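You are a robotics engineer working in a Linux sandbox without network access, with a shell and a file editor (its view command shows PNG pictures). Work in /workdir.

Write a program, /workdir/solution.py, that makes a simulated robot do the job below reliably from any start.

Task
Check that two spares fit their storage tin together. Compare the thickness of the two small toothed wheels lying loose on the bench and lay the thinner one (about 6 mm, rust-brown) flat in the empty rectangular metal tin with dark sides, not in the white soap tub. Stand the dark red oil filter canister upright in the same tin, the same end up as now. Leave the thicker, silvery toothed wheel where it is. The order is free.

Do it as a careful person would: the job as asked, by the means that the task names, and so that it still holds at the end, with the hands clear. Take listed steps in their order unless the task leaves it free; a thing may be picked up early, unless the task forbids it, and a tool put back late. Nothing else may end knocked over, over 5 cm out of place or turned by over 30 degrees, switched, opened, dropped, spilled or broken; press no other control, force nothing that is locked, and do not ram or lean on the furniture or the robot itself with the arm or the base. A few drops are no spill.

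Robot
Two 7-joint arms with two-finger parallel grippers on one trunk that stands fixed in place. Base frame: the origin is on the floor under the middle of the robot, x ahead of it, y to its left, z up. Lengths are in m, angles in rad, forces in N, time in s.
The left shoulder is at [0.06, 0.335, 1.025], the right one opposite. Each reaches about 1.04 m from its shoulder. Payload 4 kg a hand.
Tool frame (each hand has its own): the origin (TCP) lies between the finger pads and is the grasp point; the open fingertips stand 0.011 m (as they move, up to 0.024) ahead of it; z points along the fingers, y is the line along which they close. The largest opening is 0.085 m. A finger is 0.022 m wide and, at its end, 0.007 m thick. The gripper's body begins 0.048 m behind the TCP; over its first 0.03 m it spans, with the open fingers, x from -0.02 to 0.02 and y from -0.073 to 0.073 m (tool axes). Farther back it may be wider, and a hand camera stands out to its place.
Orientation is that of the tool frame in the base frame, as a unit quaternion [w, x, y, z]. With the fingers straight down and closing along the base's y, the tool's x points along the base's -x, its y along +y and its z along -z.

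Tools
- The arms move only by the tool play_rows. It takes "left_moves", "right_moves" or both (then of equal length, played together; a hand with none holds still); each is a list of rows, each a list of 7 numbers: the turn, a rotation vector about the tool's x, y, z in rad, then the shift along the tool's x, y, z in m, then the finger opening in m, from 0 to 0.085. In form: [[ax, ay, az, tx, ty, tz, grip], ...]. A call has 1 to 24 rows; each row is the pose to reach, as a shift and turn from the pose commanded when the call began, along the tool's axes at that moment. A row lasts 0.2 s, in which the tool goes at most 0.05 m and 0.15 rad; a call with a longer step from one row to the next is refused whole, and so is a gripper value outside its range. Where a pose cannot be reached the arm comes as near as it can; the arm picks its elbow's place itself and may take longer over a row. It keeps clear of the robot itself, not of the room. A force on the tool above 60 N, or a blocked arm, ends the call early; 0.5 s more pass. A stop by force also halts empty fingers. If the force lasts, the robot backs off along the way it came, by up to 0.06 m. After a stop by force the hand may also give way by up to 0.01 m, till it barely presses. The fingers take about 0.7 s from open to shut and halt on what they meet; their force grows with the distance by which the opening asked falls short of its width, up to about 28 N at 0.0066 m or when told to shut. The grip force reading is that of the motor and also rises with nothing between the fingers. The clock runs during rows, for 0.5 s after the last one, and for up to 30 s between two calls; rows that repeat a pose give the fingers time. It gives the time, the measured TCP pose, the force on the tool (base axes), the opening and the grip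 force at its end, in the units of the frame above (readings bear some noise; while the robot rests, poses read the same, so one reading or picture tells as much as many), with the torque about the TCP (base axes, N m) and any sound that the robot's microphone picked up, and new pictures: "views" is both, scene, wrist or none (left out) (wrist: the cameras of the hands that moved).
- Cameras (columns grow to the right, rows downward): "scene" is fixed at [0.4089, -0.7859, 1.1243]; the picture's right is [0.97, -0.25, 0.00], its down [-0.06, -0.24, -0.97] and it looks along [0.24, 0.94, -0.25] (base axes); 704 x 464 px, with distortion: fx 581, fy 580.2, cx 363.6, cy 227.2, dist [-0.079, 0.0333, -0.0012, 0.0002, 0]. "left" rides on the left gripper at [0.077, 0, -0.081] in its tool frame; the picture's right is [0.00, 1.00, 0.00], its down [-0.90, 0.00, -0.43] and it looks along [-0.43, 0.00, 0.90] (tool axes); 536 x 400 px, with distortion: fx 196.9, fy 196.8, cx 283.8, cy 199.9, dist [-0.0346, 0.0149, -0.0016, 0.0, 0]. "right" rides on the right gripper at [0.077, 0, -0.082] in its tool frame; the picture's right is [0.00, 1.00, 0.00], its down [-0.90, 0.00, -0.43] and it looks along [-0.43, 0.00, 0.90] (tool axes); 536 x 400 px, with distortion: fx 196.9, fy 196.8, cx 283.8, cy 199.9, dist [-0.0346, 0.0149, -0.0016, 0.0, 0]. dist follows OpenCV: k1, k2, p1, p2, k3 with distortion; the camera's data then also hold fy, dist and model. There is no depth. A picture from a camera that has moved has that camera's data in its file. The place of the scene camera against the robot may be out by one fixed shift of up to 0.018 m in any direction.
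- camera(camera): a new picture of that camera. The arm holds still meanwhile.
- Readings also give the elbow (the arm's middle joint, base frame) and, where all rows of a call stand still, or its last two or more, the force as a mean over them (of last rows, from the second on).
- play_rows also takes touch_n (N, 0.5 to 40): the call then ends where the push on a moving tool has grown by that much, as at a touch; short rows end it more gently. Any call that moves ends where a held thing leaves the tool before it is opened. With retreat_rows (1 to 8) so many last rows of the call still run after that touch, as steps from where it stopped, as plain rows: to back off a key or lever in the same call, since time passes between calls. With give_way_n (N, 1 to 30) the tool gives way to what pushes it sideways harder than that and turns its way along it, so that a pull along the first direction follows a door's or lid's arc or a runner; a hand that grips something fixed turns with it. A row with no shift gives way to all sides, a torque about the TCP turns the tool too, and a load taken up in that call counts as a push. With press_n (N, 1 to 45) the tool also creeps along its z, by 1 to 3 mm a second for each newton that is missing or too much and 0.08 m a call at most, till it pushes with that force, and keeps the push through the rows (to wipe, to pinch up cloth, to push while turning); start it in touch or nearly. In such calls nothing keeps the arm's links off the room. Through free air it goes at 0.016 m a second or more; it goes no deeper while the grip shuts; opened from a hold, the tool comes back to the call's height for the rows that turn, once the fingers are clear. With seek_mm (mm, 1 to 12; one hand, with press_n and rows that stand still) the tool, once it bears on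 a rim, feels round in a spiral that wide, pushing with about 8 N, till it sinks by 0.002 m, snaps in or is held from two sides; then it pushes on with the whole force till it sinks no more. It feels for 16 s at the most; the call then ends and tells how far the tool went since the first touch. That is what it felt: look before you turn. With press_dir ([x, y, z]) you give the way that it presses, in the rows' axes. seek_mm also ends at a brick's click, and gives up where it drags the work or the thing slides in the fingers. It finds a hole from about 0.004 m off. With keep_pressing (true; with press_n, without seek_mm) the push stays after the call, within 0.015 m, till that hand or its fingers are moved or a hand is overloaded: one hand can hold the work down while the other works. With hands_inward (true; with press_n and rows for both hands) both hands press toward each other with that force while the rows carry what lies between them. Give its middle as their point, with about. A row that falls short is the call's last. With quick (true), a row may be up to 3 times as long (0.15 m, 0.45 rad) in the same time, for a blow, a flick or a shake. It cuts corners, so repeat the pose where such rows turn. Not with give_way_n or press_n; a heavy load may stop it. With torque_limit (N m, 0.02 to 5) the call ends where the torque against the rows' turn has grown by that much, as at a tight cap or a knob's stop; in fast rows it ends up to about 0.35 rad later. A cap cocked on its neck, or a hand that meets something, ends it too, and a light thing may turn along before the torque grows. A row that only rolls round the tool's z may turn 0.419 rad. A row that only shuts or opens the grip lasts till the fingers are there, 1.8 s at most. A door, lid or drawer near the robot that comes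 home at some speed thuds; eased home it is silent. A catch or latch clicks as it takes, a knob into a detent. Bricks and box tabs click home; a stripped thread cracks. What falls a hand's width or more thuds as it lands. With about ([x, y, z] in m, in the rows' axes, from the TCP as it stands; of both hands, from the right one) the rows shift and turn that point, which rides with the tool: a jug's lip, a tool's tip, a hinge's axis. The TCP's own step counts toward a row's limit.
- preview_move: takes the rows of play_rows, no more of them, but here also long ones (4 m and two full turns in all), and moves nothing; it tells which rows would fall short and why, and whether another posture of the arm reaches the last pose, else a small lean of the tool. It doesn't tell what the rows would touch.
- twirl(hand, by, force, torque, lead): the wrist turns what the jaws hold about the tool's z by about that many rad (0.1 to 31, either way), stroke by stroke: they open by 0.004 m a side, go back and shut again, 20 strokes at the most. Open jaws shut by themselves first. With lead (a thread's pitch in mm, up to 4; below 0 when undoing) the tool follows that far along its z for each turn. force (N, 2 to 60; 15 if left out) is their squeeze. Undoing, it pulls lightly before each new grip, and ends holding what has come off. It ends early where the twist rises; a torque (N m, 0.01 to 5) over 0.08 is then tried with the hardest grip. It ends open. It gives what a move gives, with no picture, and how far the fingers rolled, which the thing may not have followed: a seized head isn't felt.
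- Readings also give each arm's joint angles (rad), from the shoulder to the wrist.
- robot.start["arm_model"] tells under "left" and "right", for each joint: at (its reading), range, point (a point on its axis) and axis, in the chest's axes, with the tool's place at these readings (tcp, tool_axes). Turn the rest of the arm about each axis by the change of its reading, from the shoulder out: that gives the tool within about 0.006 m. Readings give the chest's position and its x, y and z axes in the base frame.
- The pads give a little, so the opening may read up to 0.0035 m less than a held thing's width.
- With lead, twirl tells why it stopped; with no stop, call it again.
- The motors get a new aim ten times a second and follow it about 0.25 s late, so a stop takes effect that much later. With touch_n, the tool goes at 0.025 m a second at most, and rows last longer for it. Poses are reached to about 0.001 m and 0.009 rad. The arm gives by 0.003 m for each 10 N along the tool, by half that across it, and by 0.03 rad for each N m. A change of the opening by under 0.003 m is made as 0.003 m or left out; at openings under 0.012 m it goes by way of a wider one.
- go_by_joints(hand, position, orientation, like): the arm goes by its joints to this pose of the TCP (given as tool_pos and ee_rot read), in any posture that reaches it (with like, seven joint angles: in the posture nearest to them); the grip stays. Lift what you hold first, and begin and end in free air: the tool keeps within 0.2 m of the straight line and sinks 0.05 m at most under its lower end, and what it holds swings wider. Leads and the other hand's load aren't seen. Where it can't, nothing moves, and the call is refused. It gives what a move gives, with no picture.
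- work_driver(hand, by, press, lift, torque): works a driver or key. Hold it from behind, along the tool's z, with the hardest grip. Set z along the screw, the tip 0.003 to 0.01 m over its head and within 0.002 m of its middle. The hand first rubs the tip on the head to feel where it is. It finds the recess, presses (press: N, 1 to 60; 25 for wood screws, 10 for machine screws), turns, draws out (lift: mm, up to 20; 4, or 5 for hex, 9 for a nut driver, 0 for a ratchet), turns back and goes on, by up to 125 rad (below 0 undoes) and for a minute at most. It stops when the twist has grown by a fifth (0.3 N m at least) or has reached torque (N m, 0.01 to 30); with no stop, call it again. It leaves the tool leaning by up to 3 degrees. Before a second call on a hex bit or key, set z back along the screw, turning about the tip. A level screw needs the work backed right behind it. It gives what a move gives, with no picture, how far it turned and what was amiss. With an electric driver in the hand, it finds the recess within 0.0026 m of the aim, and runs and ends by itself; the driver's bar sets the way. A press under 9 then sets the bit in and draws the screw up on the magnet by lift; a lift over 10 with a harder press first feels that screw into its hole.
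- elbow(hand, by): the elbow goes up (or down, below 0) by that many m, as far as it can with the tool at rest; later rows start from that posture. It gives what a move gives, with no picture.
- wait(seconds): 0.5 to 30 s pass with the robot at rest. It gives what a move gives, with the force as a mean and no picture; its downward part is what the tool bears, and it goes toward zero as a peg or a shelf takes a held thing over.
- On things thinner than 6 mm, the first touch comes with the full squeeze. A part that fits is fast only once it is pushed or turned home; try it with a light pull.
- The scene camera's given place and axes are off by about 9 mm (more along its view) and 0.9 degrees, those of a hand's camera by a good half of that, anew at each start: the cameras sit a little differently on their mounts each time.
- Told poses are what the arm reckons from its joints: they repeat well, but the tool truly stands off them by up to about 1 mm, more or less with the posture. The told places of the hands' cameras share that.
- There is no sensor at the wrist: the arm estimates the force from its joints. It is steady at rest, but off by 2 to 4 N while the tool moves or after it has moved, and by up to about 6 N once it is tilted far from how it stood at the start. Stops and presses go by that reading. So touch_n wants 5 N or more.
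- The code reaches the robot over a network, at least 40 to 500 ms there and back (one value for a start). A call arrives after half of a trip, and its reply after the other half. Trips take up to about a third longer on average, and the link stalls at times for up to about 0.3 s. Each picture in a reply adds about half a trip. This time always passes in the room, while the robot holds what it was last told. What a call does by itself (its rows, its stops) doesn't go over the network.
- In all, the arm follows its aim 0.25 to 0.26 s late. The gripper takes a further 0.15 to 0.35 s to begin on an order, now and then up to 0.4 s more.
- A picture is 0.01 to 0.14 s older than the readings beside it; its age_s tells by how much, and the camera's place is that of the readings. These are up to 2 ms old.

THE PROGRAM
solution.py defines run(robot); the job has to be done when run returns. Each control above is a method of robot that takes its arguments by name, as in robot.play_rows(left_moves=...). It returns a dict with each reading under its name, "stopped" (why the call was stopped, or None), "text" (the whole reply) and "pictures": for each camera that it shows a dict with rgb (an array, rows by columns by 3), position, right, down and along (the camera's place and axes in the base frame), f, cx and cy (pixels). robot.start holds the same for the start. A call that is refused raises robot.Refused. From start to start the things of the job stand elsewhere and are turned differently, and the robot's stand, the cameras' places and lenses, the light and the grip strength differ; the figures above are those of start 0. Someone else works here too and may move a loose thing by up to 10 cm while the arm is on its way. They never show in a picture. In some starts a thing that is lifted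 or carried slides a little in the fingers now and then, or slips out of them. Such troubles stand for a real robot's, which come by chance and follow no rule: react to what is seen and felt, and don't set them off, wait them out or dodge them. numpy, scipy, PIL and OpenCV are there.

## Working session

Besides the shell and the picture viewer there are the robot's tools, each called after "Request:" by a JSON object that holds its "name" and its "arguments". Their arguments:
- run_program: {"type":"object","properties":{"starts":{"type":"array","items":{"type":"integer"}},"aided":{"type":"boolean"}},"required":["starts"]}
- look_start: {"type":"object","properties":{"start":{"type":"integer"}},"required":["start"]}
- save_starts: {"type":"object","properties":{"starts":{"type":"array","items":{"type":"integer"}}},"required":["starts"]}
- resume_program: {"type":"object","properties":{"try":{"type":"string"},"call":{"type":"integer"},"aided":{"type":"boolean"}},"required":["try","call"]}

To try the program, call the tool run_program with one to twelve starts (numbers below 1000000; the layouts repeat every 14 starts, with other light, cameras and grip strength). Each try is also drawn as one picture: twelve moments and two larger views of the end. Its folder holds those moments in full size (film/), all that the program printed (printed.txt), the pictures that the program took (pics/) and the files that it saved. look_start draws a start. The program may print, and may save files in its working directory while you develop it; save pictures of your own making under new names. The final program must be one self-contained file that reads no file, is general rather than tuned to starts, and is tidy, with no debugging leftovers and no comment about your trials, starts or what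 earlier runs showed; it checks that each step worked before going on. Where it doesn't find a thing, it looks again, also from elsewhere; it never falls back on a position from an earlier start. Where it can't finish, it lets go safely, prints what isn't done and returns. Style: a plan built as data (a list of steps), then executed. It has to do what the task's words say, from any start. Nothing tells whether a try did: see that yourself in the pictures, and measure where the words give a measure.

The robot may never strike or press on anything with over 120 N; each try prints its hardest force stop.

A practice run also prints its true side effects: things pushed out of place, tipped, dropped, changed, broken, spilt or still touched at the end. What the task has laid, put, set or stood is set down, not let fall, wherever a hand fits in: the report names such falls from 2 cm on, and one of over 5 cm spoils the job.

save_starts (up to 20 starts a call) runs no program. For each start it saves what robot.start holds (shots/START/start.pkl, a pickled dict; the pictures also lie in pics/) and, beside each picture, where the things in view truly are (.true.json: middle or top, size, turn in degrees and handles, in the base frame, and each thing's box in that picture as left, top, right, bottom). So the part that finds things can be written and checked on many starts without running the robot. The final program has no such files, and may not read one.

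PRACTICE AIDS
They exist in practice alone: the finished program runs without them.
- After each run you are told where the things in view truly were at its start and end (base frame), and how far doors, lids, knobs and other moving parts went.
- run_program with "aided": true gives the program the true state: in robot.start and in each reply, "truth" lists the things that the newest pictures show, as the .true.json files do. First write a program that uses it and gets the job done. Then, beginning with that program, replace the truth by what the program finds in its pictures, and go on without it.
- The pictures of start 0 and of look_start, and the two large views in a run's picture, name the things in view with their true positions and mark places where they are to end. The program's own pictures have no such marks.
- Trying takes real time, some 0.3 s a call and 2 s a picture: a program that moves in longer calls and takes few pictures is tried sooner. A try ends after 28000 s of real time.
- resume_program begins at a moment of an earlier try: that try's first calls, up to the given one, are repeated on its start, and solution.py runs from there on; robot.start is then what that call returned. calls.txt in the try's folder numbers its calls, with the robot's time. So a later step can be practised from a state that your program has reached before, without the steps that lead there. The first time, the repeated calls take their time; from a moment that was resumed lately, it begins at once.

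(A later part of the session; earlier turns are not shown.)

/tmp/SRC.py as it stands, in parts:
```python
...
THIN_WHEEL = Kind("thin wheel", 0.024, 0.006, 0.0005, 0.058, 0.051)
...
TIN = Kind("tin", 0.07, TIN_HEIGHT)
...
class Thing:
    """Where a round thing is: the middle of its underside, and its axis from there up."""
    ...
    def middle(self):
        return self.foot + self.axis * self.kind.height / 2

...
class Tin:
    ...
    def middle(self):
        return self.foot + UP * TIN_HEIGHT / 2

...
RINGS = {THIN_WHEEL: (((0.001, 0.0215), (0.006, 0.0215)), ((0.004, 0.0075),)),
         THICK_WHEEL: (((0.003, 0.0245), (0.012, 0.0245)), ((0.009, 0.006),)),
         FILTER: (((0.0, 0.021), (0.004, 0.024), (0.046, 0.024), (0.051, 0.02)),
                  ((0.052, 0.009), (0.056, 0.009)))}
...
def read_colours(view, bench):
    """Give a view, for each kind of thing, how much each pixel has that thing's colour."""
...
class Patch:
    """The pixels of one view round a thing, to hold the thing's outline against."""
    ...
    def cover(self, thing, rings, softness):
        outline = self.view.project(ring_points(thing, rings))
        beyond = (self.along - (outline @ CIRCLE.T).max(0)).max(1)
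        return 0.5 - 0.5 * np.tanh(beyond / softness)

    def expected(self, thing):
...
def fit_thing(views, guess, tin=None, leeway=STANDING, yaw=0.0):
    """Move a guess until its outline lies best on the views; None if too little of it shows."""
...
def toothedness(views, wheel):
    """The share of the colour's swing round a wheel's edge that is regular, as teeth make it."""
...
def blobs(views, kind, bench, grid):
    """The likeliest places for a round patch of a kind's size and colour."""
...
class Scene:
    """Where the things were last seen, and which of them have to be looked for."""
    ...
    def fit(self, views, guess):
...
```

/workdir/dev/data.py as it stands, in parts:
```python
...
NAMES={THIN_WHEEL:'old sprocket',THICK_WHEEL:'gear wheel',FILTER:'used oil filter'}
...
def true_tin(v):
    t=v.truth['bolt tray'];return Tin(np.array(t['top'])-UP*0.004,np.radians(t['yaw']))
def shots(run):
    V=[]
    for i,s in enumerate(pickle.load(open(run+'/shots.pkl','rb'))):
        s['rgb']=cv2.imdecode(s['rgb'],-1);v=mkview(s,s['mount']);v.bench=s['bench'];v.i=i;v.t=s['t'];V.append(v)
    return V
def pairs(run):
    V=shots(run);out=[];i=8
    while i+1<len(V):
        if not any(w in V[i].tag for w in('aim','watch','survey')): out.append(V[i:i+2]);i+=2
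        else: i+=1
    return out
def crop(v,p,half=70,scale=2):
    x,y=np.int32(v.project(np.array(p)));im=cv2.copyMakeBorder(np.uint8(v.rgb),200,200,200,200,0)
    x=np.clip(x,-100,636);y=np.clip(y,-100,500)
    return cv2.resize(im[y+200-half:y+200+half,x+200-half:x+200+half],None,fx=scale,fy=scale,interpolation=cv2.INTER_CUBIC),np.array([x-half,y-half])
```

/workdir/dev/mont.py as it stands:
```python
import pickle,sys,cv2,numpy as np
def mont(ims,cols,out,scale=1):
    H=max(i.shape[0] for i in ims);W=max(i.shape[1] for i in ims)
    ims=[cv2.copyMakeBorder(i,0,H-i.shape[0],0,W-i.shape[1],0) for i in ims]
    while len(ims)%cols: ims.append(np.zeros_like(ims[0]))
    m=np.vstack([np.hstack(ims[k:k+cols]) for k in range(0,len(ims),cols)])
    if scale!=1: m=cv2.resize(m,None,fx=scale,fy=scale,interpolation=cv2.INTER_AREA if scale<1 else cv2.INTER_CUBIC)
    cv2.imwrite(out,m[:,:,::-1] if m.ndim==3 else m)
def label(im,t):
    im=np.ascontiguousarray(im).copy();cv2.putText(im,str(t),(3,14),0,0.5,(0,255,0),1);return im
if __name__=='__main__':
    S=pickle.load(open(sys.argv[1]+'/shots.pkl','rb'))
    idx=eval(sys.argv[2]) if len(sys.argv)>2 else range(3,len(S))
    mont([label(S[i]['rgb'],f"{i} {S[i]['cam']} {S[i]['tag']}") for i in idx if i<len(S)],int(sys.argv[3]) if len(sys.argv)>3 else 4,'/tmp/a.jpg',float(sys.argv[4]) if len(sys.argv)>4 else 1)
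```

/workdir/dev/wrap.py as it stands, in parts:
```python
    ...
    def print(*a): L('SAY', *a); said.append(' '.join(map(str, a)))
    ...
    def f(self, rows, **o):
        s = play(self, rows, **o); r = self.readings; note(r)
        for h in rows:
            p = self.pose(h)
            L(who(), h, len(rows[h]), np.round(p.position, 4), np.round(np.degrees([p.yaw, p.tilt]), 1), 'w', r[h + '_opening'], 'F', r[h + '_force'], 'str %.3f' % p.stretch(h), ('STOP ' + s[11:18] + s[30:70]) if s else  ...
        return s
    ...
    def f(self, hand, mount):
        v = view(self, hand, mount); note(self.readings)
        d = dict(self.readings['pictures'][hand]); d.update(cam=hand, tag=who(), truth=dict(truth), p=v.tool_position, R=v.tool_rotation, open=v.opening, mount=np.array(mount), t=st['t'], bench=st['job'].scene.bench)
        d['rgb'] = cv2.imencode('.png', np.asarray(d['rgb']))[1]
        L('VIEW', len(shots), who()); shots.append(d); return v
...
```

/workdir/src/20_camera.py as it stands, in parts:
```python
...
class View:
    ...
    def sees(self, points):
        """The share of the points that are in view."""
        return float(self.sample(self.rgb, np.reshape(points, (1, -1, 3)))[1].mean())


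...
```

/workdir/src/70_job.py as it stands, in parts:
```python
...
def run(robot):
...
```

```bash
cd /workdir && grep -A22 "SAY : drag" runs/015_start34/log.txt | head -26 | cut -c1-150; echo; grep -A40 "SAY : stand" runs/015_start35/log.txt | grep -v VIEW | head -42 | cut -c1-190
```

```text
 120.6 SAY : drag
 126.7 ten_wheel/make_room/drag/approach/travel right 18 [ 0.4518 -0.4511  1.0509] [ 0.4 20. ] w 0.0853 F [1.2, 0.1, -1.8] str 0.442 
 130.7 ten_wheel/make_room/drag/approach/travel left 17 [0.8544 0.0708 0.9501] [-45.2  36.1] w 0.0853 F [1.0, 0.7, -1.9] str 0.702 
 130.7 VIEW 27 latten_wheel/make_room/drag/approach/aim
 130.7    MISSING thin wheel ([0.858, 0.069, 0.82], 50)
 130.7 SAY Trying to have the thin wheel lying level: the thin wheel is not where it was.
 133.1 find/inspect/travel left 6 [0.7835 0.0297 0.9232] [-18.5  36.1] w 0.0853 F [0.6, -0.3, -1.2] str 0.621 
 133.1 VIEW 28 find/inspect
 134.9 find/inspect/travel left 5 [0.8215 0.1437 0.9231] [-18.5  36.1] w 0.0853 F [0.5, -0.4, -1.4] str 0.621 
 134.9 VIEW 29 find/inspect
 134.9    SEEN tin [0.8079 0.1217 0.8143] match 0.29 yaw 121.6 err [0.9 0.7 0.3] 0
 134.9    MISSING thin wheel ([0.858, 0.069, 0.82], 50)
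 144.8 find/inspect/travel left 5 [0.767  0.0978 0.9227] [-18.4  50.2] w 0.0853 F [1.3, 0.7, -1.6] str 0.517 
 144.8 VIEW 30 find/inspect
 148.5 find/inspect/travel left 6 [ 0.7973 -0.0067  0.9293] [-18.5  22.5] w 0.0853 F [0.9, 0.5, -1.0] str 0.720 
 148.5 VIEW 31 find/inspect
 150.7 find/inspect/travel left 7 [0.8561 0.1626 0.9289] [-18.4  22.7] w 0.0853 F [0.0, 0.6, -0.6] str 0.721 
 150.7 VIEW 32 find/inspect
 150.7    SEEN tin [0.8075 0.1219 0.8143] match 0.34 yaw 121.8 err [0.5 0.9 0.3] 0
 150.7    SEEN thin wheel [0.8588 0.0686 0.8201] match 0.61 lean 49 err [ 0.8 -0.4  0.1] 50
 155.2 flatten_wheel/inspect/travel left 7 [0.7679 0.0995 0.9233] [-19.1  50.3] w 0.0853 F [2.3, -1.8, -2.6] str 0.517 
 155.2 VIEW 33 flatten_wheel/inspect
 158.4 flatten_wheel/inspect/travel left 6 [ 0.7987 -0.0053  0.9297] [-18.2  23. ] w 0.0853 F [0.5, 0.7, -1.6] str 0.719 
--
 160.6 SAY : drag
 164.1 ten_wheel/make_room/drag/approach/travel left 5 [0.8567 0.0694 0.9505] [-31.9  30.2] w 0.0853 F [0.5, 0.3, -1.4] str 0.716 

 179.1 SAY : stand
 179.1 SAY : drag
 185.3 /stand_filter_aside/drag/approach/travel right 5 [ 0.8431 -0.0519  0.9496] [19.7 29.6] w 0.0851 F [-0.5, -1.6, 3.3] str 0.707 
 185.3    SEEN oil filter [ 0.8457 -0.0504  0.8288] match 0.93 lean 88 err [0.7 0.6 1.8] 90
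 187.5 _filter/stand_filter_aside/drag/approach right 4 [ 0.8432 -0.0515  0.8922] [20.2 30.1] w 0.0851 F [-0.2, -1.6, 1.8] str 0.691 
 187.5    SEEN oil filter [ 0.8454 -0.0506  0.8288] match 0.91 lean 88 err [0.4 0.4 1.8] 90
 190.3 _filter/stand_filter_aside/drag/set_grip right 2 [ 0.8433 -0.0515  0.8922] [20.1 30.1] w 0.0 F [-0.2, -1.8, 1.9] str 0.691 
 192.2 ilter/stand_filter_aside/drag/touch_down right 6 [ 0.8434 -0.0515  0.8763] [19.9 30.1] w 0.0 F [0.2, -1.0, 3.7] str 0.688 STOP row 5 ( the force on the tool changed by as muc
 195.2 right_filter/stand_filter_aside/drag right 11 [ 0.8277 -0.0707  0.8764] [19.9 30.2] w 0.0 F [0.3, -0.2, 2.9] str 0.667 
 196.8 ight_filter/stand_filter_aside/drag/rise right 4 [ 0.8278 -0.0713  0.928 ] [19.9 30.1] w 0.0 F [0.2, -2.4, 1.9] str 0.678 
 198.4 find/inspect/travel right 4 [ 0.8103 -0.1278  0.9233] [19.7 36. ] w 0.0851 F [-0.4, -2.9, 3.2] str 0.616 
 201.0 find/inspect/travel right 6 [ 0.7697 -0.0136  0.9239] [19.9 36. ] w 0.0851 F [0.7, -1.9, 1.9] str 0.616 
 201.0    SEEN tin [ 0.8132 -0.0546  0.8142] match 0.59 yaw 175.8 err [-0.8  1.4  0.2] 0
 201.0    SEEN oil filter [ 0.8429 -0.0664  0.8263] match 0.93 lean 84 err [ 0.9  0.6 -1.7] 90
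 201.0    SEEN thin wheel [ 0.791  -0.0386  0.8067] match 0.77 lean 0 err [-1.   1.4 -0.3] 0
 206.1 right_filter/inspect/travel right 5 [ 0.7518 -0.0979  0.9233] [18.9 50.4] w 0.0851 F [1.5, -2.3, 3.5] str 0.502 
 209.9 right_filter/inspect/travel right 7 [ 0.8447 -0.1604  0.9293] [19.1 22.5] w 0.0851 F [0.2, -0.4, 2.6] str 0.712 
 212.6 right_filter/inspect/travel right 7 [0.7858 0.0092 0.9288] [18.7 23.1] w 0.0851 F [0.0, -1.3, 1.8] str 0.708 
 212.6    SEEN tin [ 0.8135 -0.0547  0.8142] match 0.51 yaw 175.8 err [-0.5  1.3  0.2] 0
 212.6    SEEN oil filter [ 0.8424 -0.0663  0.8275] match 0.90 lean 87 err [ 0.4  0.7 -0.5] 90
 212.6    SEEN thin wheel [ 0.7914 -0.0386  0.8067] match 0.75 lean 0 err [-0.6  1.4 -0.3] 0
 212.6 SAY : stand
 212.6 SAY : drag
 219.1 /stand_filter_aside/drag/approach/travel right 5 [ 0.8405 -0.0678  0.949 ] [19.3 29.6] w 0.0851 F [0.2, -0.4, 0.4] str 0.699 
 219.1    SEEN oil filter [ 0.8424 -0.0664  0.8275] match 0.93 lean 87 err [ 0.4  0.6 -0.5] 90
 221.3 _filter/stand_filter_aside/drag/approach right 4 [ 0.8402 -0.0669  0.8925] [19.  30.3] w 0.0851 F [-0.6, -2.3, 4.0] str 0.682 
 221.3    SEEN oil filter [ 0.8424 -0.0663  0.8275] match 0.93 lean 87 err [ 0.4  0.7 -0.5] 90
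 224.3 _filter/stand_filter_aside/drag/set_grip right 2 [ 0.8401 -0.0668  0.8926] [19.  30.3] w 0.0 F [-0.6, -2.1, 4.0] str 0.682 
 226.5 ilter/stand_filter_aside/drag/touch_down right 7 [ 0.8414 -0.0678  0.8772] [18.9 30.2] w 0.0 F [0.2, -1.5, 6.9] str 0.681 
 229.0 ilter/stand_filter_aside/drag/touch_down right 24 [ 0.8421 -0.0672  0.8772] [18.8 30.2] w 0.0 F [0.0, -2.3, 4.4] str 0.681 STOP row 8 ( the force on the tool changed by as muc
 232.0 right_filter/stand_filter_aside/drag right 11 [ 0.839  -0.0432  0.8773] [19.  29.6] w 0.0 F [0.2, -2.0, 5.5] str 0.690 
 233.6 ight_filter/stand_filter_aside/drag/rise right 4 [ 0.8382 -0.0414  0.9267] [19.1 29.4] w 0.0 F [0.4, -1.2, 2.0] str 0.701 
 235.5 find/inspect/travel right 5 [ 0.8056 -0.1423  0.9229] [18.8 36.6] w 0.0851 F [1.4, -2.8, 3.5] str 0.604 
 237.8 find/inspect/travel right 5 [ 0.7671 -0.0289  0.9235] [19.  35.7] w 0.0851 F [-1.2, -1.6, 2.8] str 0.609 
 237.8    SEEN tin [ 0.8133 -0.0541  0.8142] match 0.60 yaw 175.9 err [-0.7  0.9  0.2] 0
 237.8    SEEN oil filter [ 0.8382 -0.0447  0.8271] match 0.89 lean 88 err [ 0.2  1.3 -0.9] 90
 237.8    SEEN thin wheel [ 0.7916 -0.0375  0.8067] match 0.75 lean 0 err [-0.4  1.5 -0.3] 0
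 243.5 right_filter/inspect/travel right 5 [ 0.7483 -0.0784  0.9229] [20.5 50.2] w 0.0851 F [1.2, -1.1, 1.2] str 0.506 
 247.2 right_filter/inspect/travel right 6 [ 0.842  -0.1394  0.9286] [20.3 23. ] w 0.0851 F [1.1, -1.0, 3.3] str 0.711 
 249.9 right_filter/inspect/travel right 7 [0.7788 0.0294 0.9295] [20.4 22.9] w 0.0851 F [-1.6, -1.7, 1.4] str 0.712 
 249.9    SEEN tin [ 0.8132 -0.055   0.8142] match 0.61 yaw 175.9 err [-0.8 -0.   0.2] 0
 249.9    SEEN oil filter [ 0.8375 -0.0462  0.8296] match 0.89 lean 86 err [-0.5 -0.2  1.6] 90
```

```bash
cd /workdir && cat >> dev/data.py <<'EOF'
def groups(run):
    V=shots(run);out=[];log=open(run+'/log.txt').read().splitlines();cur=[]
    for l in log:
        w=l.split()
        if len(w)>2 and w[1]=='VIEW': cur.append(V[int(w[2])])
        elif len(w)>1 and w[1] in('SEEN','MISSING','SAY') or 'aim' in l or (cur and ('watch' in cur[-1].tag or 'aim' in cur[-1].tag)):
            if cur: out.append(cur)
            cur=[]
    return out
EOF
cat > dev/t_conv.py <<'EOF'
from data import *
from multiprocessing import Pool
k=THIN_WHEEL
def do(run):
    out=[];n=0;nf=0
    for P in (pairs(run) if '012_' in run else groups(run)):
        if len(P)>3 or 'watch' in P[0].tag: continue
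        v=P[-1];tin=true_tin(v);t=v.truth[NAMES[k]];c=np.array(t['centre'])
        for w in P: read_colours(w,w.bench)
        sc=Scene();sc.bench=v.bench;sc.places[TIN]=tin
        near=np.linalg.norm(np.mean([w.position for w in P],0)[:2]-c[:2])<0.12
        if near and 10<t['tilt']<170 and n<5 and len(P)>1:
            n+=1;f=sc.fit(P,Thing(k,np.append(c[:2],sc.bench)))
            if f is None: out.append(f'{run[5:]} {P[0].i} None');continue
            s=[fit_thing([w],f,tin) for w in P]
            out.append(f"{run[5:]:12}{P[0].i:3} n{len(P)} t{t['tilt']:3} TRUE m {f.match:.2f} tooth {toothedness(P,f):.2f} lean {np.degrees(f.lean):.0f} e {np.linalg.norm(f.middle-c)*1000:.0f} single "+' '.join(f'{x.match:.2f}/{toothedness([w],x):.2f}' if x else '-' for x,w in zip(s,P)))
        elif len(P)>1 and nf<3:
            nf+=1;fs=[sc.fit(P,Thing(k,np.append(xy,sc.bench))) for xy in blobs(P,k,sc.bench,sc.grid) if np.linalg.norm(xy-c[:2])>0.05]
            fs=[f for f in fs if f and f.match>0.3 and np.linalg.norm(f.middle-c)>.03]
            if fs: out.append(f"{run[5:]:12}{P[0].i:3} false "+' | '.join(f"{f.match:.2f}/{toothedness(P,f):.2f} l{np.degrees(f.lean):.0f} {np.round(f.middle[:2],2)}" for f in fs))
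    return out
if __name__=='__main__':
    for o in Pool(2).map(do,sorted(glob.glob('runs/01[25]_*'))):
        if o: print('\n'.join(o))
EOF
OMP_NUM_THREADS=1 python dev/t_conv.py
```

```text
012_start1   13 n2 t 48 TRUE m 0.63 tooth 0.47 lean 47 e 2 single 0.64/0.44 0.62/0.24
012_start1   15 n2 t 48 TRUE m 0.66 tooth 0.44 lean 47 e 1 single 0.67/0.46 0.66/0.21
012_start1   17 false 0.39/0.06 l0 [0.93 0.24] | 0.44/0.08 l0 [0.82 0.29] | 0.40/0.07 l48 [0.82 0.34]
012_start1   19 false 0.45/0.08 l0 [0.93 0.25] | 0.43/0.11 l41 [0.81 0.27] | 0.42/0.18 l0 [0.82 0.29]
012_start1   26 n2 t 32 TRUE m 0.73 tooth 0.79 lean 33 e 2 single 0.70/0.76 0.77/0.35
012_start1   28 n2 t 32 TRUE m 0.74 tooth 0.72 lean 32 e 2 single 0.71/0.72 0.78/0.31
012_start1   30 false 0.49/0.06 l68 [0.93 0.4 ] | 0.48/0.23 l61 [0.91 0.47] | 0.45/0.12 l67 [0.74 0.39]
012_start11  11 false 0.39/0.14 l0 [ 0.66 -0.04] | 0.35/0.00 l0 [0.65 0.08]
012_start11  18 false 0.40/0.08 l0 [0.97 0.15] | 0.55/0.16 l69 [0.96 0.35] | 0.55/0.12 l46 [0.91 0.27]
012_start11  20 false 0.40/0.07 l0 [0.97 0.15] | 0.48/0.21 l30 [0.97 0.4 ] | 0.45/0.15 l31 [0.96 0.28]
012_start11  27 n2 t 34 TRUE m 0.74 tooth 0.88 lean 36 e 2 single 0.72/0.46 0.76/0.85
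012_start11  29 n2 t 34 TRUE m 0.74 tooth 0.92 lean 35 e 3 single 0.73/0.47 0.76/0.87
012_start20  13 n2 t 40 TRUE m 0.67 tooth 0.37 lean 35 e 1 single 0.66/0.42 0.69/0.34
012_start20  15 n2 t 40 TRUE m 0.67 tooth 0.36 lean 35 e 1 single 0.66/0.40 0.69/0.38
012_start20  17 false 0.36/0.08 l0 [0.95 0.43] | 0.67/0.18 l0 [0.9  0.25] | 0.33/0.10 l0 [0.96 0.35]
012_start20  19 false 0.34/0.15 l0 [0.96 0.44] | 0.37/0.14 l0 [0.96 0.41] | 0.52/0.23 l0 [0.92 0.26]
012_start20  26 n2 t 32 TRUE m 0.76 tooth 0.59 lean 31 e 2 single 0.75/0.61 0.78/0.49
012_start20  28 n2 t 32 TRUE m 0.76 tooth 0.60 lean 31 e 2 single 0.74/0.60 0.79/0.56
012_start20  30 false 0.31/0.06 l0 [0.75 0.1 ] | 0.34/0.06 l0 [0.95 0.36]
012_start21  22 n2 t 34 TRUE m 0.68 tooth 0.65 lean 36 e 3 single 0.62/0.66 0.75/0.36
012_start21  24 n2 t 34 TRUE m 0.67 tooth 0.62 lean 35 e 3 single 0.60/0.61 0.76/0.29
012_start21  26 false 0.41/0.02 l79 [0.85 0.21]
012_start23  13 n2 t 90 TRUE m 0.56 tooth 0.19 lean 88 e 5 single 0.46/0.20 0.65/0.02
012_start23  15 n2 t 90 TRUE m 0.57 tooth 0.19 lean 87 e 6 single 0.47/0.15 0.66/0.16
012_start23  21 false 0.35/0.19 l60 [1.09 0.51] | 0.36/0.08 l0 [0.85 0.45] | 0.35/0.16 l83 [0.82 0.56]
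012_start27  11 false 0.44/0.05 l0 [0.78 0.08] | 0.39/0.03 l0 [ 0.65 -0.07] | 0.36/0.00 l0 [0.89 0.14]
012_start27  18 n2 t 32 TRUE m 0.69 tooth 0.64 lean 39 e 2 single 0.70/0.65 0.68/0.45
012_start27  20 n2 t 32 TRUE m 0.69 tooth 0.68 lean 40 e 2 single 0.70/0.67 0.69/0.45
012_start27  23 n2 t 32 TRUE m 0.69 tooth 0.75 lean 33 e 1 single 0.65/0.71 0.73/0.46
012_start27  26 n2 t 32 TRUE m 0.67 tooth 0.71 lean 33 e 1 single 0.62/0.70 0.72/0.39
012_start27  29 n2 t 32 TRUE m 0.68 tooth 0.80 lean 33 e 2 single 0.64/0.76 0.73/0.41
012_start27  32 false 0.37/0.22 l0 [0.65 0.31] | 0.32/0.08 l0 [0.68 0.21] | 0.33/0.14 l0 [0.8  0.43]
012_start27  35 false 0.36/0.09 l0 [0.66 0.31] | 0.44/0.07 l78 [0.71 0.23]
012_start6   11 false 0.36/0.16 l0 [ 0.66 -0.05] | 0.33/0.14 l0 [ 0.66 -0.02]
012_start6   13 false 0.36/0.13 l50 [0.64 0.01] | 0.35/0.17 l0 [ 0.67 -0.01]
012_start6   20 n2 t 53 TRUE m 0.61 tooth 0.59 lean 50 e 2 single 0.62/0.39 0.62/0.21
012_start6   22 n2 t 53 TRUE m 0.62 tooth 0.26 lean 54 e 1 single 0.62/0.20 0.64/0.10
012_start6   24 n2 t 40 TRUE m 0.65 tooth 0.41 lean 35 e 3 single 0.64/0.38 0.66/0.17
012_start6   26 n2 t 40 TRUE m 0.66 tooth 0.35 lean 33 e 1 single 0.65/0.33 0.67/0.35
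012_start6   28 false 0.41/0.11 l86 [0.84 0.2 ] | 0.32/0.15 l66 [0.99 0.16] | 0.43/0.07 l84 [0.91 0.27]
012_start7   11 false 0.40/0.08 l0 [0.65 0.02] | 0.40/0.07 l74 [ 0.78 -0.09] | 0.42/0.02 l71 [ 0.9  -0.06]
012_start7   13 false 0.40/0.04 l0 [0.65 0.01] | 0.38/0.07 l0 [ 0.76 -0.12] | 0.39/0.17 l0 [ 0.66 -0.05]
012_start7   20 n2 t 57 TRUE m 0.47 tooth 0.49 lean 69 e 1 single 0.45/0.42 0.52/0.12
012_start7   22 n2 t 57 TRUE m 0.50 tooth 0.32 lean 63 e 5 single 0.48/0.31 0.54/0.05
012_start7   24 false 0.45/0.02 l0 [0.84 0.18] | 0.36/0.17 l0 [0.82 0.3 ]
015_start32   8 false 0.36/0.00 l0 [0.83 0.51] | 0.43/0.06 l30 [0.85 0.27] | 0.34/0.07 l0 [0.71 0.19] | 0.38/0.27 l0 [0.71 0.34]
015_start32  10 false 0.40/0.08 l26 [0.7  0.06] | 0.44/0.04 l32 [0.71 0.01] | 0.40/0.05 l0 [0.91 0.11]
015_start32  17 n2 t 31 TRUE m 0.73 tooth 0.69 lean 33 e 2 single 0.72/0.65 0.74/0.37
015_start32  19 n3 t 31 TRUE m 0.73 tooth 0.83 lean 29 e 2 single 0.75/0.45 0.70/0.80 0.76/0.51
015_start32  24 false 0.44/0.08 l53 [1.02 0.52] | 0.40/0.12 l56 [1.1  0.29] | 0.37/0.05 l0 [0.8  0.21]
015_start33   8 false 0.36/0.17 l0 [0.72 0.44] | 0.43/0.02 l84 [0.7  0.21] | 0.40/0.13 l55 [0.76 0.31]
015_start33  10 false 0.39/0.00 l0 [0.83 0.06] | 0.39/0.07 l0 [0.61 0.01] | 0.34/0.07 l0 [ 0.7  -0.08]
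015_start33  17 n2 t 32 TRUE m 0.78 tooth 0.82 lean 35 e 2 single 0.79/0.62 0.78/0.78
015_start33  19 n3 t 32 TRUE m 0.76 tooth 0.85 lean 32 e 1 single 0.78/0.57 0.73/0.48 0.78/0.80
015_start33  24 false 0.40/0.19 l0 [0.92 0.37] | 0.32/0.09 l0 [0.91 0.19] | 0.34/0.11 l84 [0.63 0.19]
015_start34   8 false 0.42/0.03 l55 [0.85 0.07]
015_start34  10 false 0.47/0.06 l59 [0.78 0.13] | 0.39/0.04 l0 [0.83 0.03] | 0.56/0.20 l30 [0.95 0.08]
015_start34  15 false 0.39/0.15 l58 [1.1  0.06] | 0.43/0.00 l0 [1.01 0.09]
015_start34  22 n2 t 50 TRUE m 0.64 tooth 0.52 lean 47 e 1 single 0.62/0.45 0.69/0.09
015_start34  24 n3 t 50 TRUE m 0.63 tooth 0.54 lean 46 e 2 single 0.62/0.13 0.62/0.51 0.65/0.07
015_start34  28 n2 t 50 TRUE m 0.61 tooth 0.16 lean 49 e 2 single 0.59/0.12 0.63/0.09
015_start34  30 n3 t 50 TRUE m 0.61 tooth 0.39 lean 49 e 1 single 0.57/0.10 0.62/0.37 0.63/0.10
015_start34  33 n3 t 50 TRUE m 0.61 tooth 0.44 lean 48 e 1 single 0.62/0.04 0.59/0.45 0.61/0.10
015_start35  10 false 0.39/0.02 l75 [0.88 0.26] | 0.34/0.10 l0 [0.66 0.06]
015_start35  15 false 0.33/0.09 l0 [0.65 0.11] | 0.35/0.12 l0 [0.65 0.06]
```

```bash
cd /workdir && cat > dev/t_conv2.py <<'EOF'
from data import *
from multiprocessing import Pool
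k=THIN_WHEEL
def feats(P,f,tin):
    r=[];ins=[];outs=[];T=[]
    for w in P:
        p=Patch(w,f,tin)
        if p.share<=0.3: continue
        e=p.expected(f);body=p.cover(f,RINGS[k][0],p.softness)
        ins.append(p.seen[e>0.7]);outs.append(p.seen[body<0.03])
    ins=np.concatenate(ins);outs=np.concatenate(outs)
    return np.mean(ins) if len(ins) else 0,np.mean(outs)
def do(run):
    out=[];n=0;nf=0;last=None
    for P in (pairs(run) if '012_' in run else groups(run)):
        if len(P)>3 or 'watch' in P[0].tag: continue
        v=P[-1];tin=true_tin(v);t=v.truth[NAMES[k]];c=np.array(t['centre'])
        for w in P: read_colours(w,w.bench)
        sc=Scene();sc.bench=v.bench;sc.places[TIN]=tin
        near=np.linalg.norm(np.mean([w.position for w in P],0)[:2]-c[:2])<0.12
        if near and n<12 and (len(P)>1 or t['tilt'] in(0,180)):
            n+=1;f=sc.fit(P,Thing(k,np.append(c[:2],sc.bench)))
            if f is not None and np.linalg.norm(f.middle-c)<.01: out.append((1,run,P[0].i,len(P),t['tilt'],f.match,toothedness(P,f),*feats(P,f,tin),crop(P[0],f.middle,32,2)[0]))
        if nf<6:
            nf+=1;fs=[sc.fit(P,Thing(k,np.append(xy,sc.bench))) for xy in blobs(P,k,sc.bench,sc.grid) if np.linalg.norm(xy-c[:2])>0.05]
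            for f in fs:
                if f and f.match>0.4 and np.linalg.norm(f.middle-c)>.03: out.append((0,run,P[0].i,len(P),int(np.degrees(f.lean)),f.match,toothedness(P,f),*feats(P,f,tin),crop(max(P,key=lambda w:w.sees(f.middle)),f.middle,32,2)[0]))
    return out
if __name__=='__main__':
    R=sum(Pool(2).map(do,sorted(glob.glob('runs/01[125]_*'))),[]);pickle.dump(R,open('/tmp/conv.pkl','wb'))
    T=[r for r in R if r[0]];F=[r for r in R if not r[0]]
    print(len(T),len(F))
    for name,S in(('T',sorted(T,key=lambda r:r[7]-r[8])[:18]),('F',sorted(F,key=lambda r:r[8]-r[7])[:18])):
        for r in S: print(name,r[1][5:],*r[2:5],np.round(r[5:9],2))
    mont([label(r[9],f'{r[5]:.2f}') for r in sorted(T,key=lambda r:r[7]-r[8])[:10]+sorted(F,key=lambda r:r[8]-r[7])[:20]],10,'/tmp/a.jpg')
EOF
OMP_NUM_THREADS=1 timeout 560 python dev/t_conv2.py
```

```text
246 98
T 012_start7 20 2 57 [0.47 0.49 0.6  0.15]
T 012_start7 22 2 57 [0.5  0.32 0.64 0.14]
T 012_start6 20 2 53 [0.61 0.59 0.82 0.12]
T 012_start1 13 2 48 [0.63 0.47 0.79 0.08]
T 012_start6 22 2 53 [0.62 0.26 0.85 0.14]
T 012_start11 18 2 0 [0.62 0.67 1.   0.29]
T 012_start6 30 2 0 [0.64 0.71 0.98 0.27]
T 012_start6 28 2 0 [0.64 0.72 0.99 0.27]
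T 012_start11 20 2 0 [0.62 0.71 1.   0.28]
T 015_start34 30 3 50 [0.61 0.39 0.92 0.2 ]
T 011_start25 21 1 0 [0.67 0.84 0.98 0.26]
T 015_start34 28 2 50 [0.61 0.16 0.91 0.19]
T 011_start25 14 1 0 [0.67 0.79 0.98 0.26]
T 011_start30 21 2 0 [0.67 0.88 0.72 0.  ]
T 012_start27 20 2 32 [0.69 0.68 0.76 0.03]
T 012_start27 18 2 32 [0.69 0.64 0.76 0.03]
T 015_start34 24 3 50 [0.63 0.54 0.94 0.21]
T 012_start23 17 2 180 [0.65 0.57 0.99 0.25]
F 012_start20 19 2 0 [0.52 0.23 0.67 0.02]
F 012_start20 17 2 0 [0.67 0.18 0.62 0.07]
F 012_start11 18 2 45 [0.55 0.12 0.66 0.21]
F 012_start1 26 2 52 [0.55 0.09 0.66 0.28]
F 012_start11 20 2 29 [0.48 0.21 0.67 0.3 ]
F 012_start11 27 2 38 [0.48 0.12 0.59 0.24]
F 012_start11 27 2 38 [0.48 0.12 0.59 0.24]
F 011_start21 10 2 27 [0.5  0.14 0.58 0.23]
F 012_start21 22 2 57 [0.44 0.05 0.65 0.3 ]
F 015_start34 10 2 58 [0.47 0.06 0.59 0.24]
F 012_start1 28 2 53 [0.49 0.26 0.63 0.3 ]
F 012_start1 26 2 56 [0.49 0.15 0.6  0.27]
F 012_start11 20 2 31 [0.45 0.15 0.59 0.27]
F 012_start11 29 2 34 [0.45 0.12 0.6  0.28]
F 012_start1 19 2 0 [0.45 0.08 0.52 0.21]
F 012_start11 31 2 60 [0.44 0.14 0.58 0.27]
F 012_start11 18 2 69 [0.55 0.16 0.63 0.32]
F 012_start21 28 2 89 [0.42 0.03 0.49 0.19]
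```

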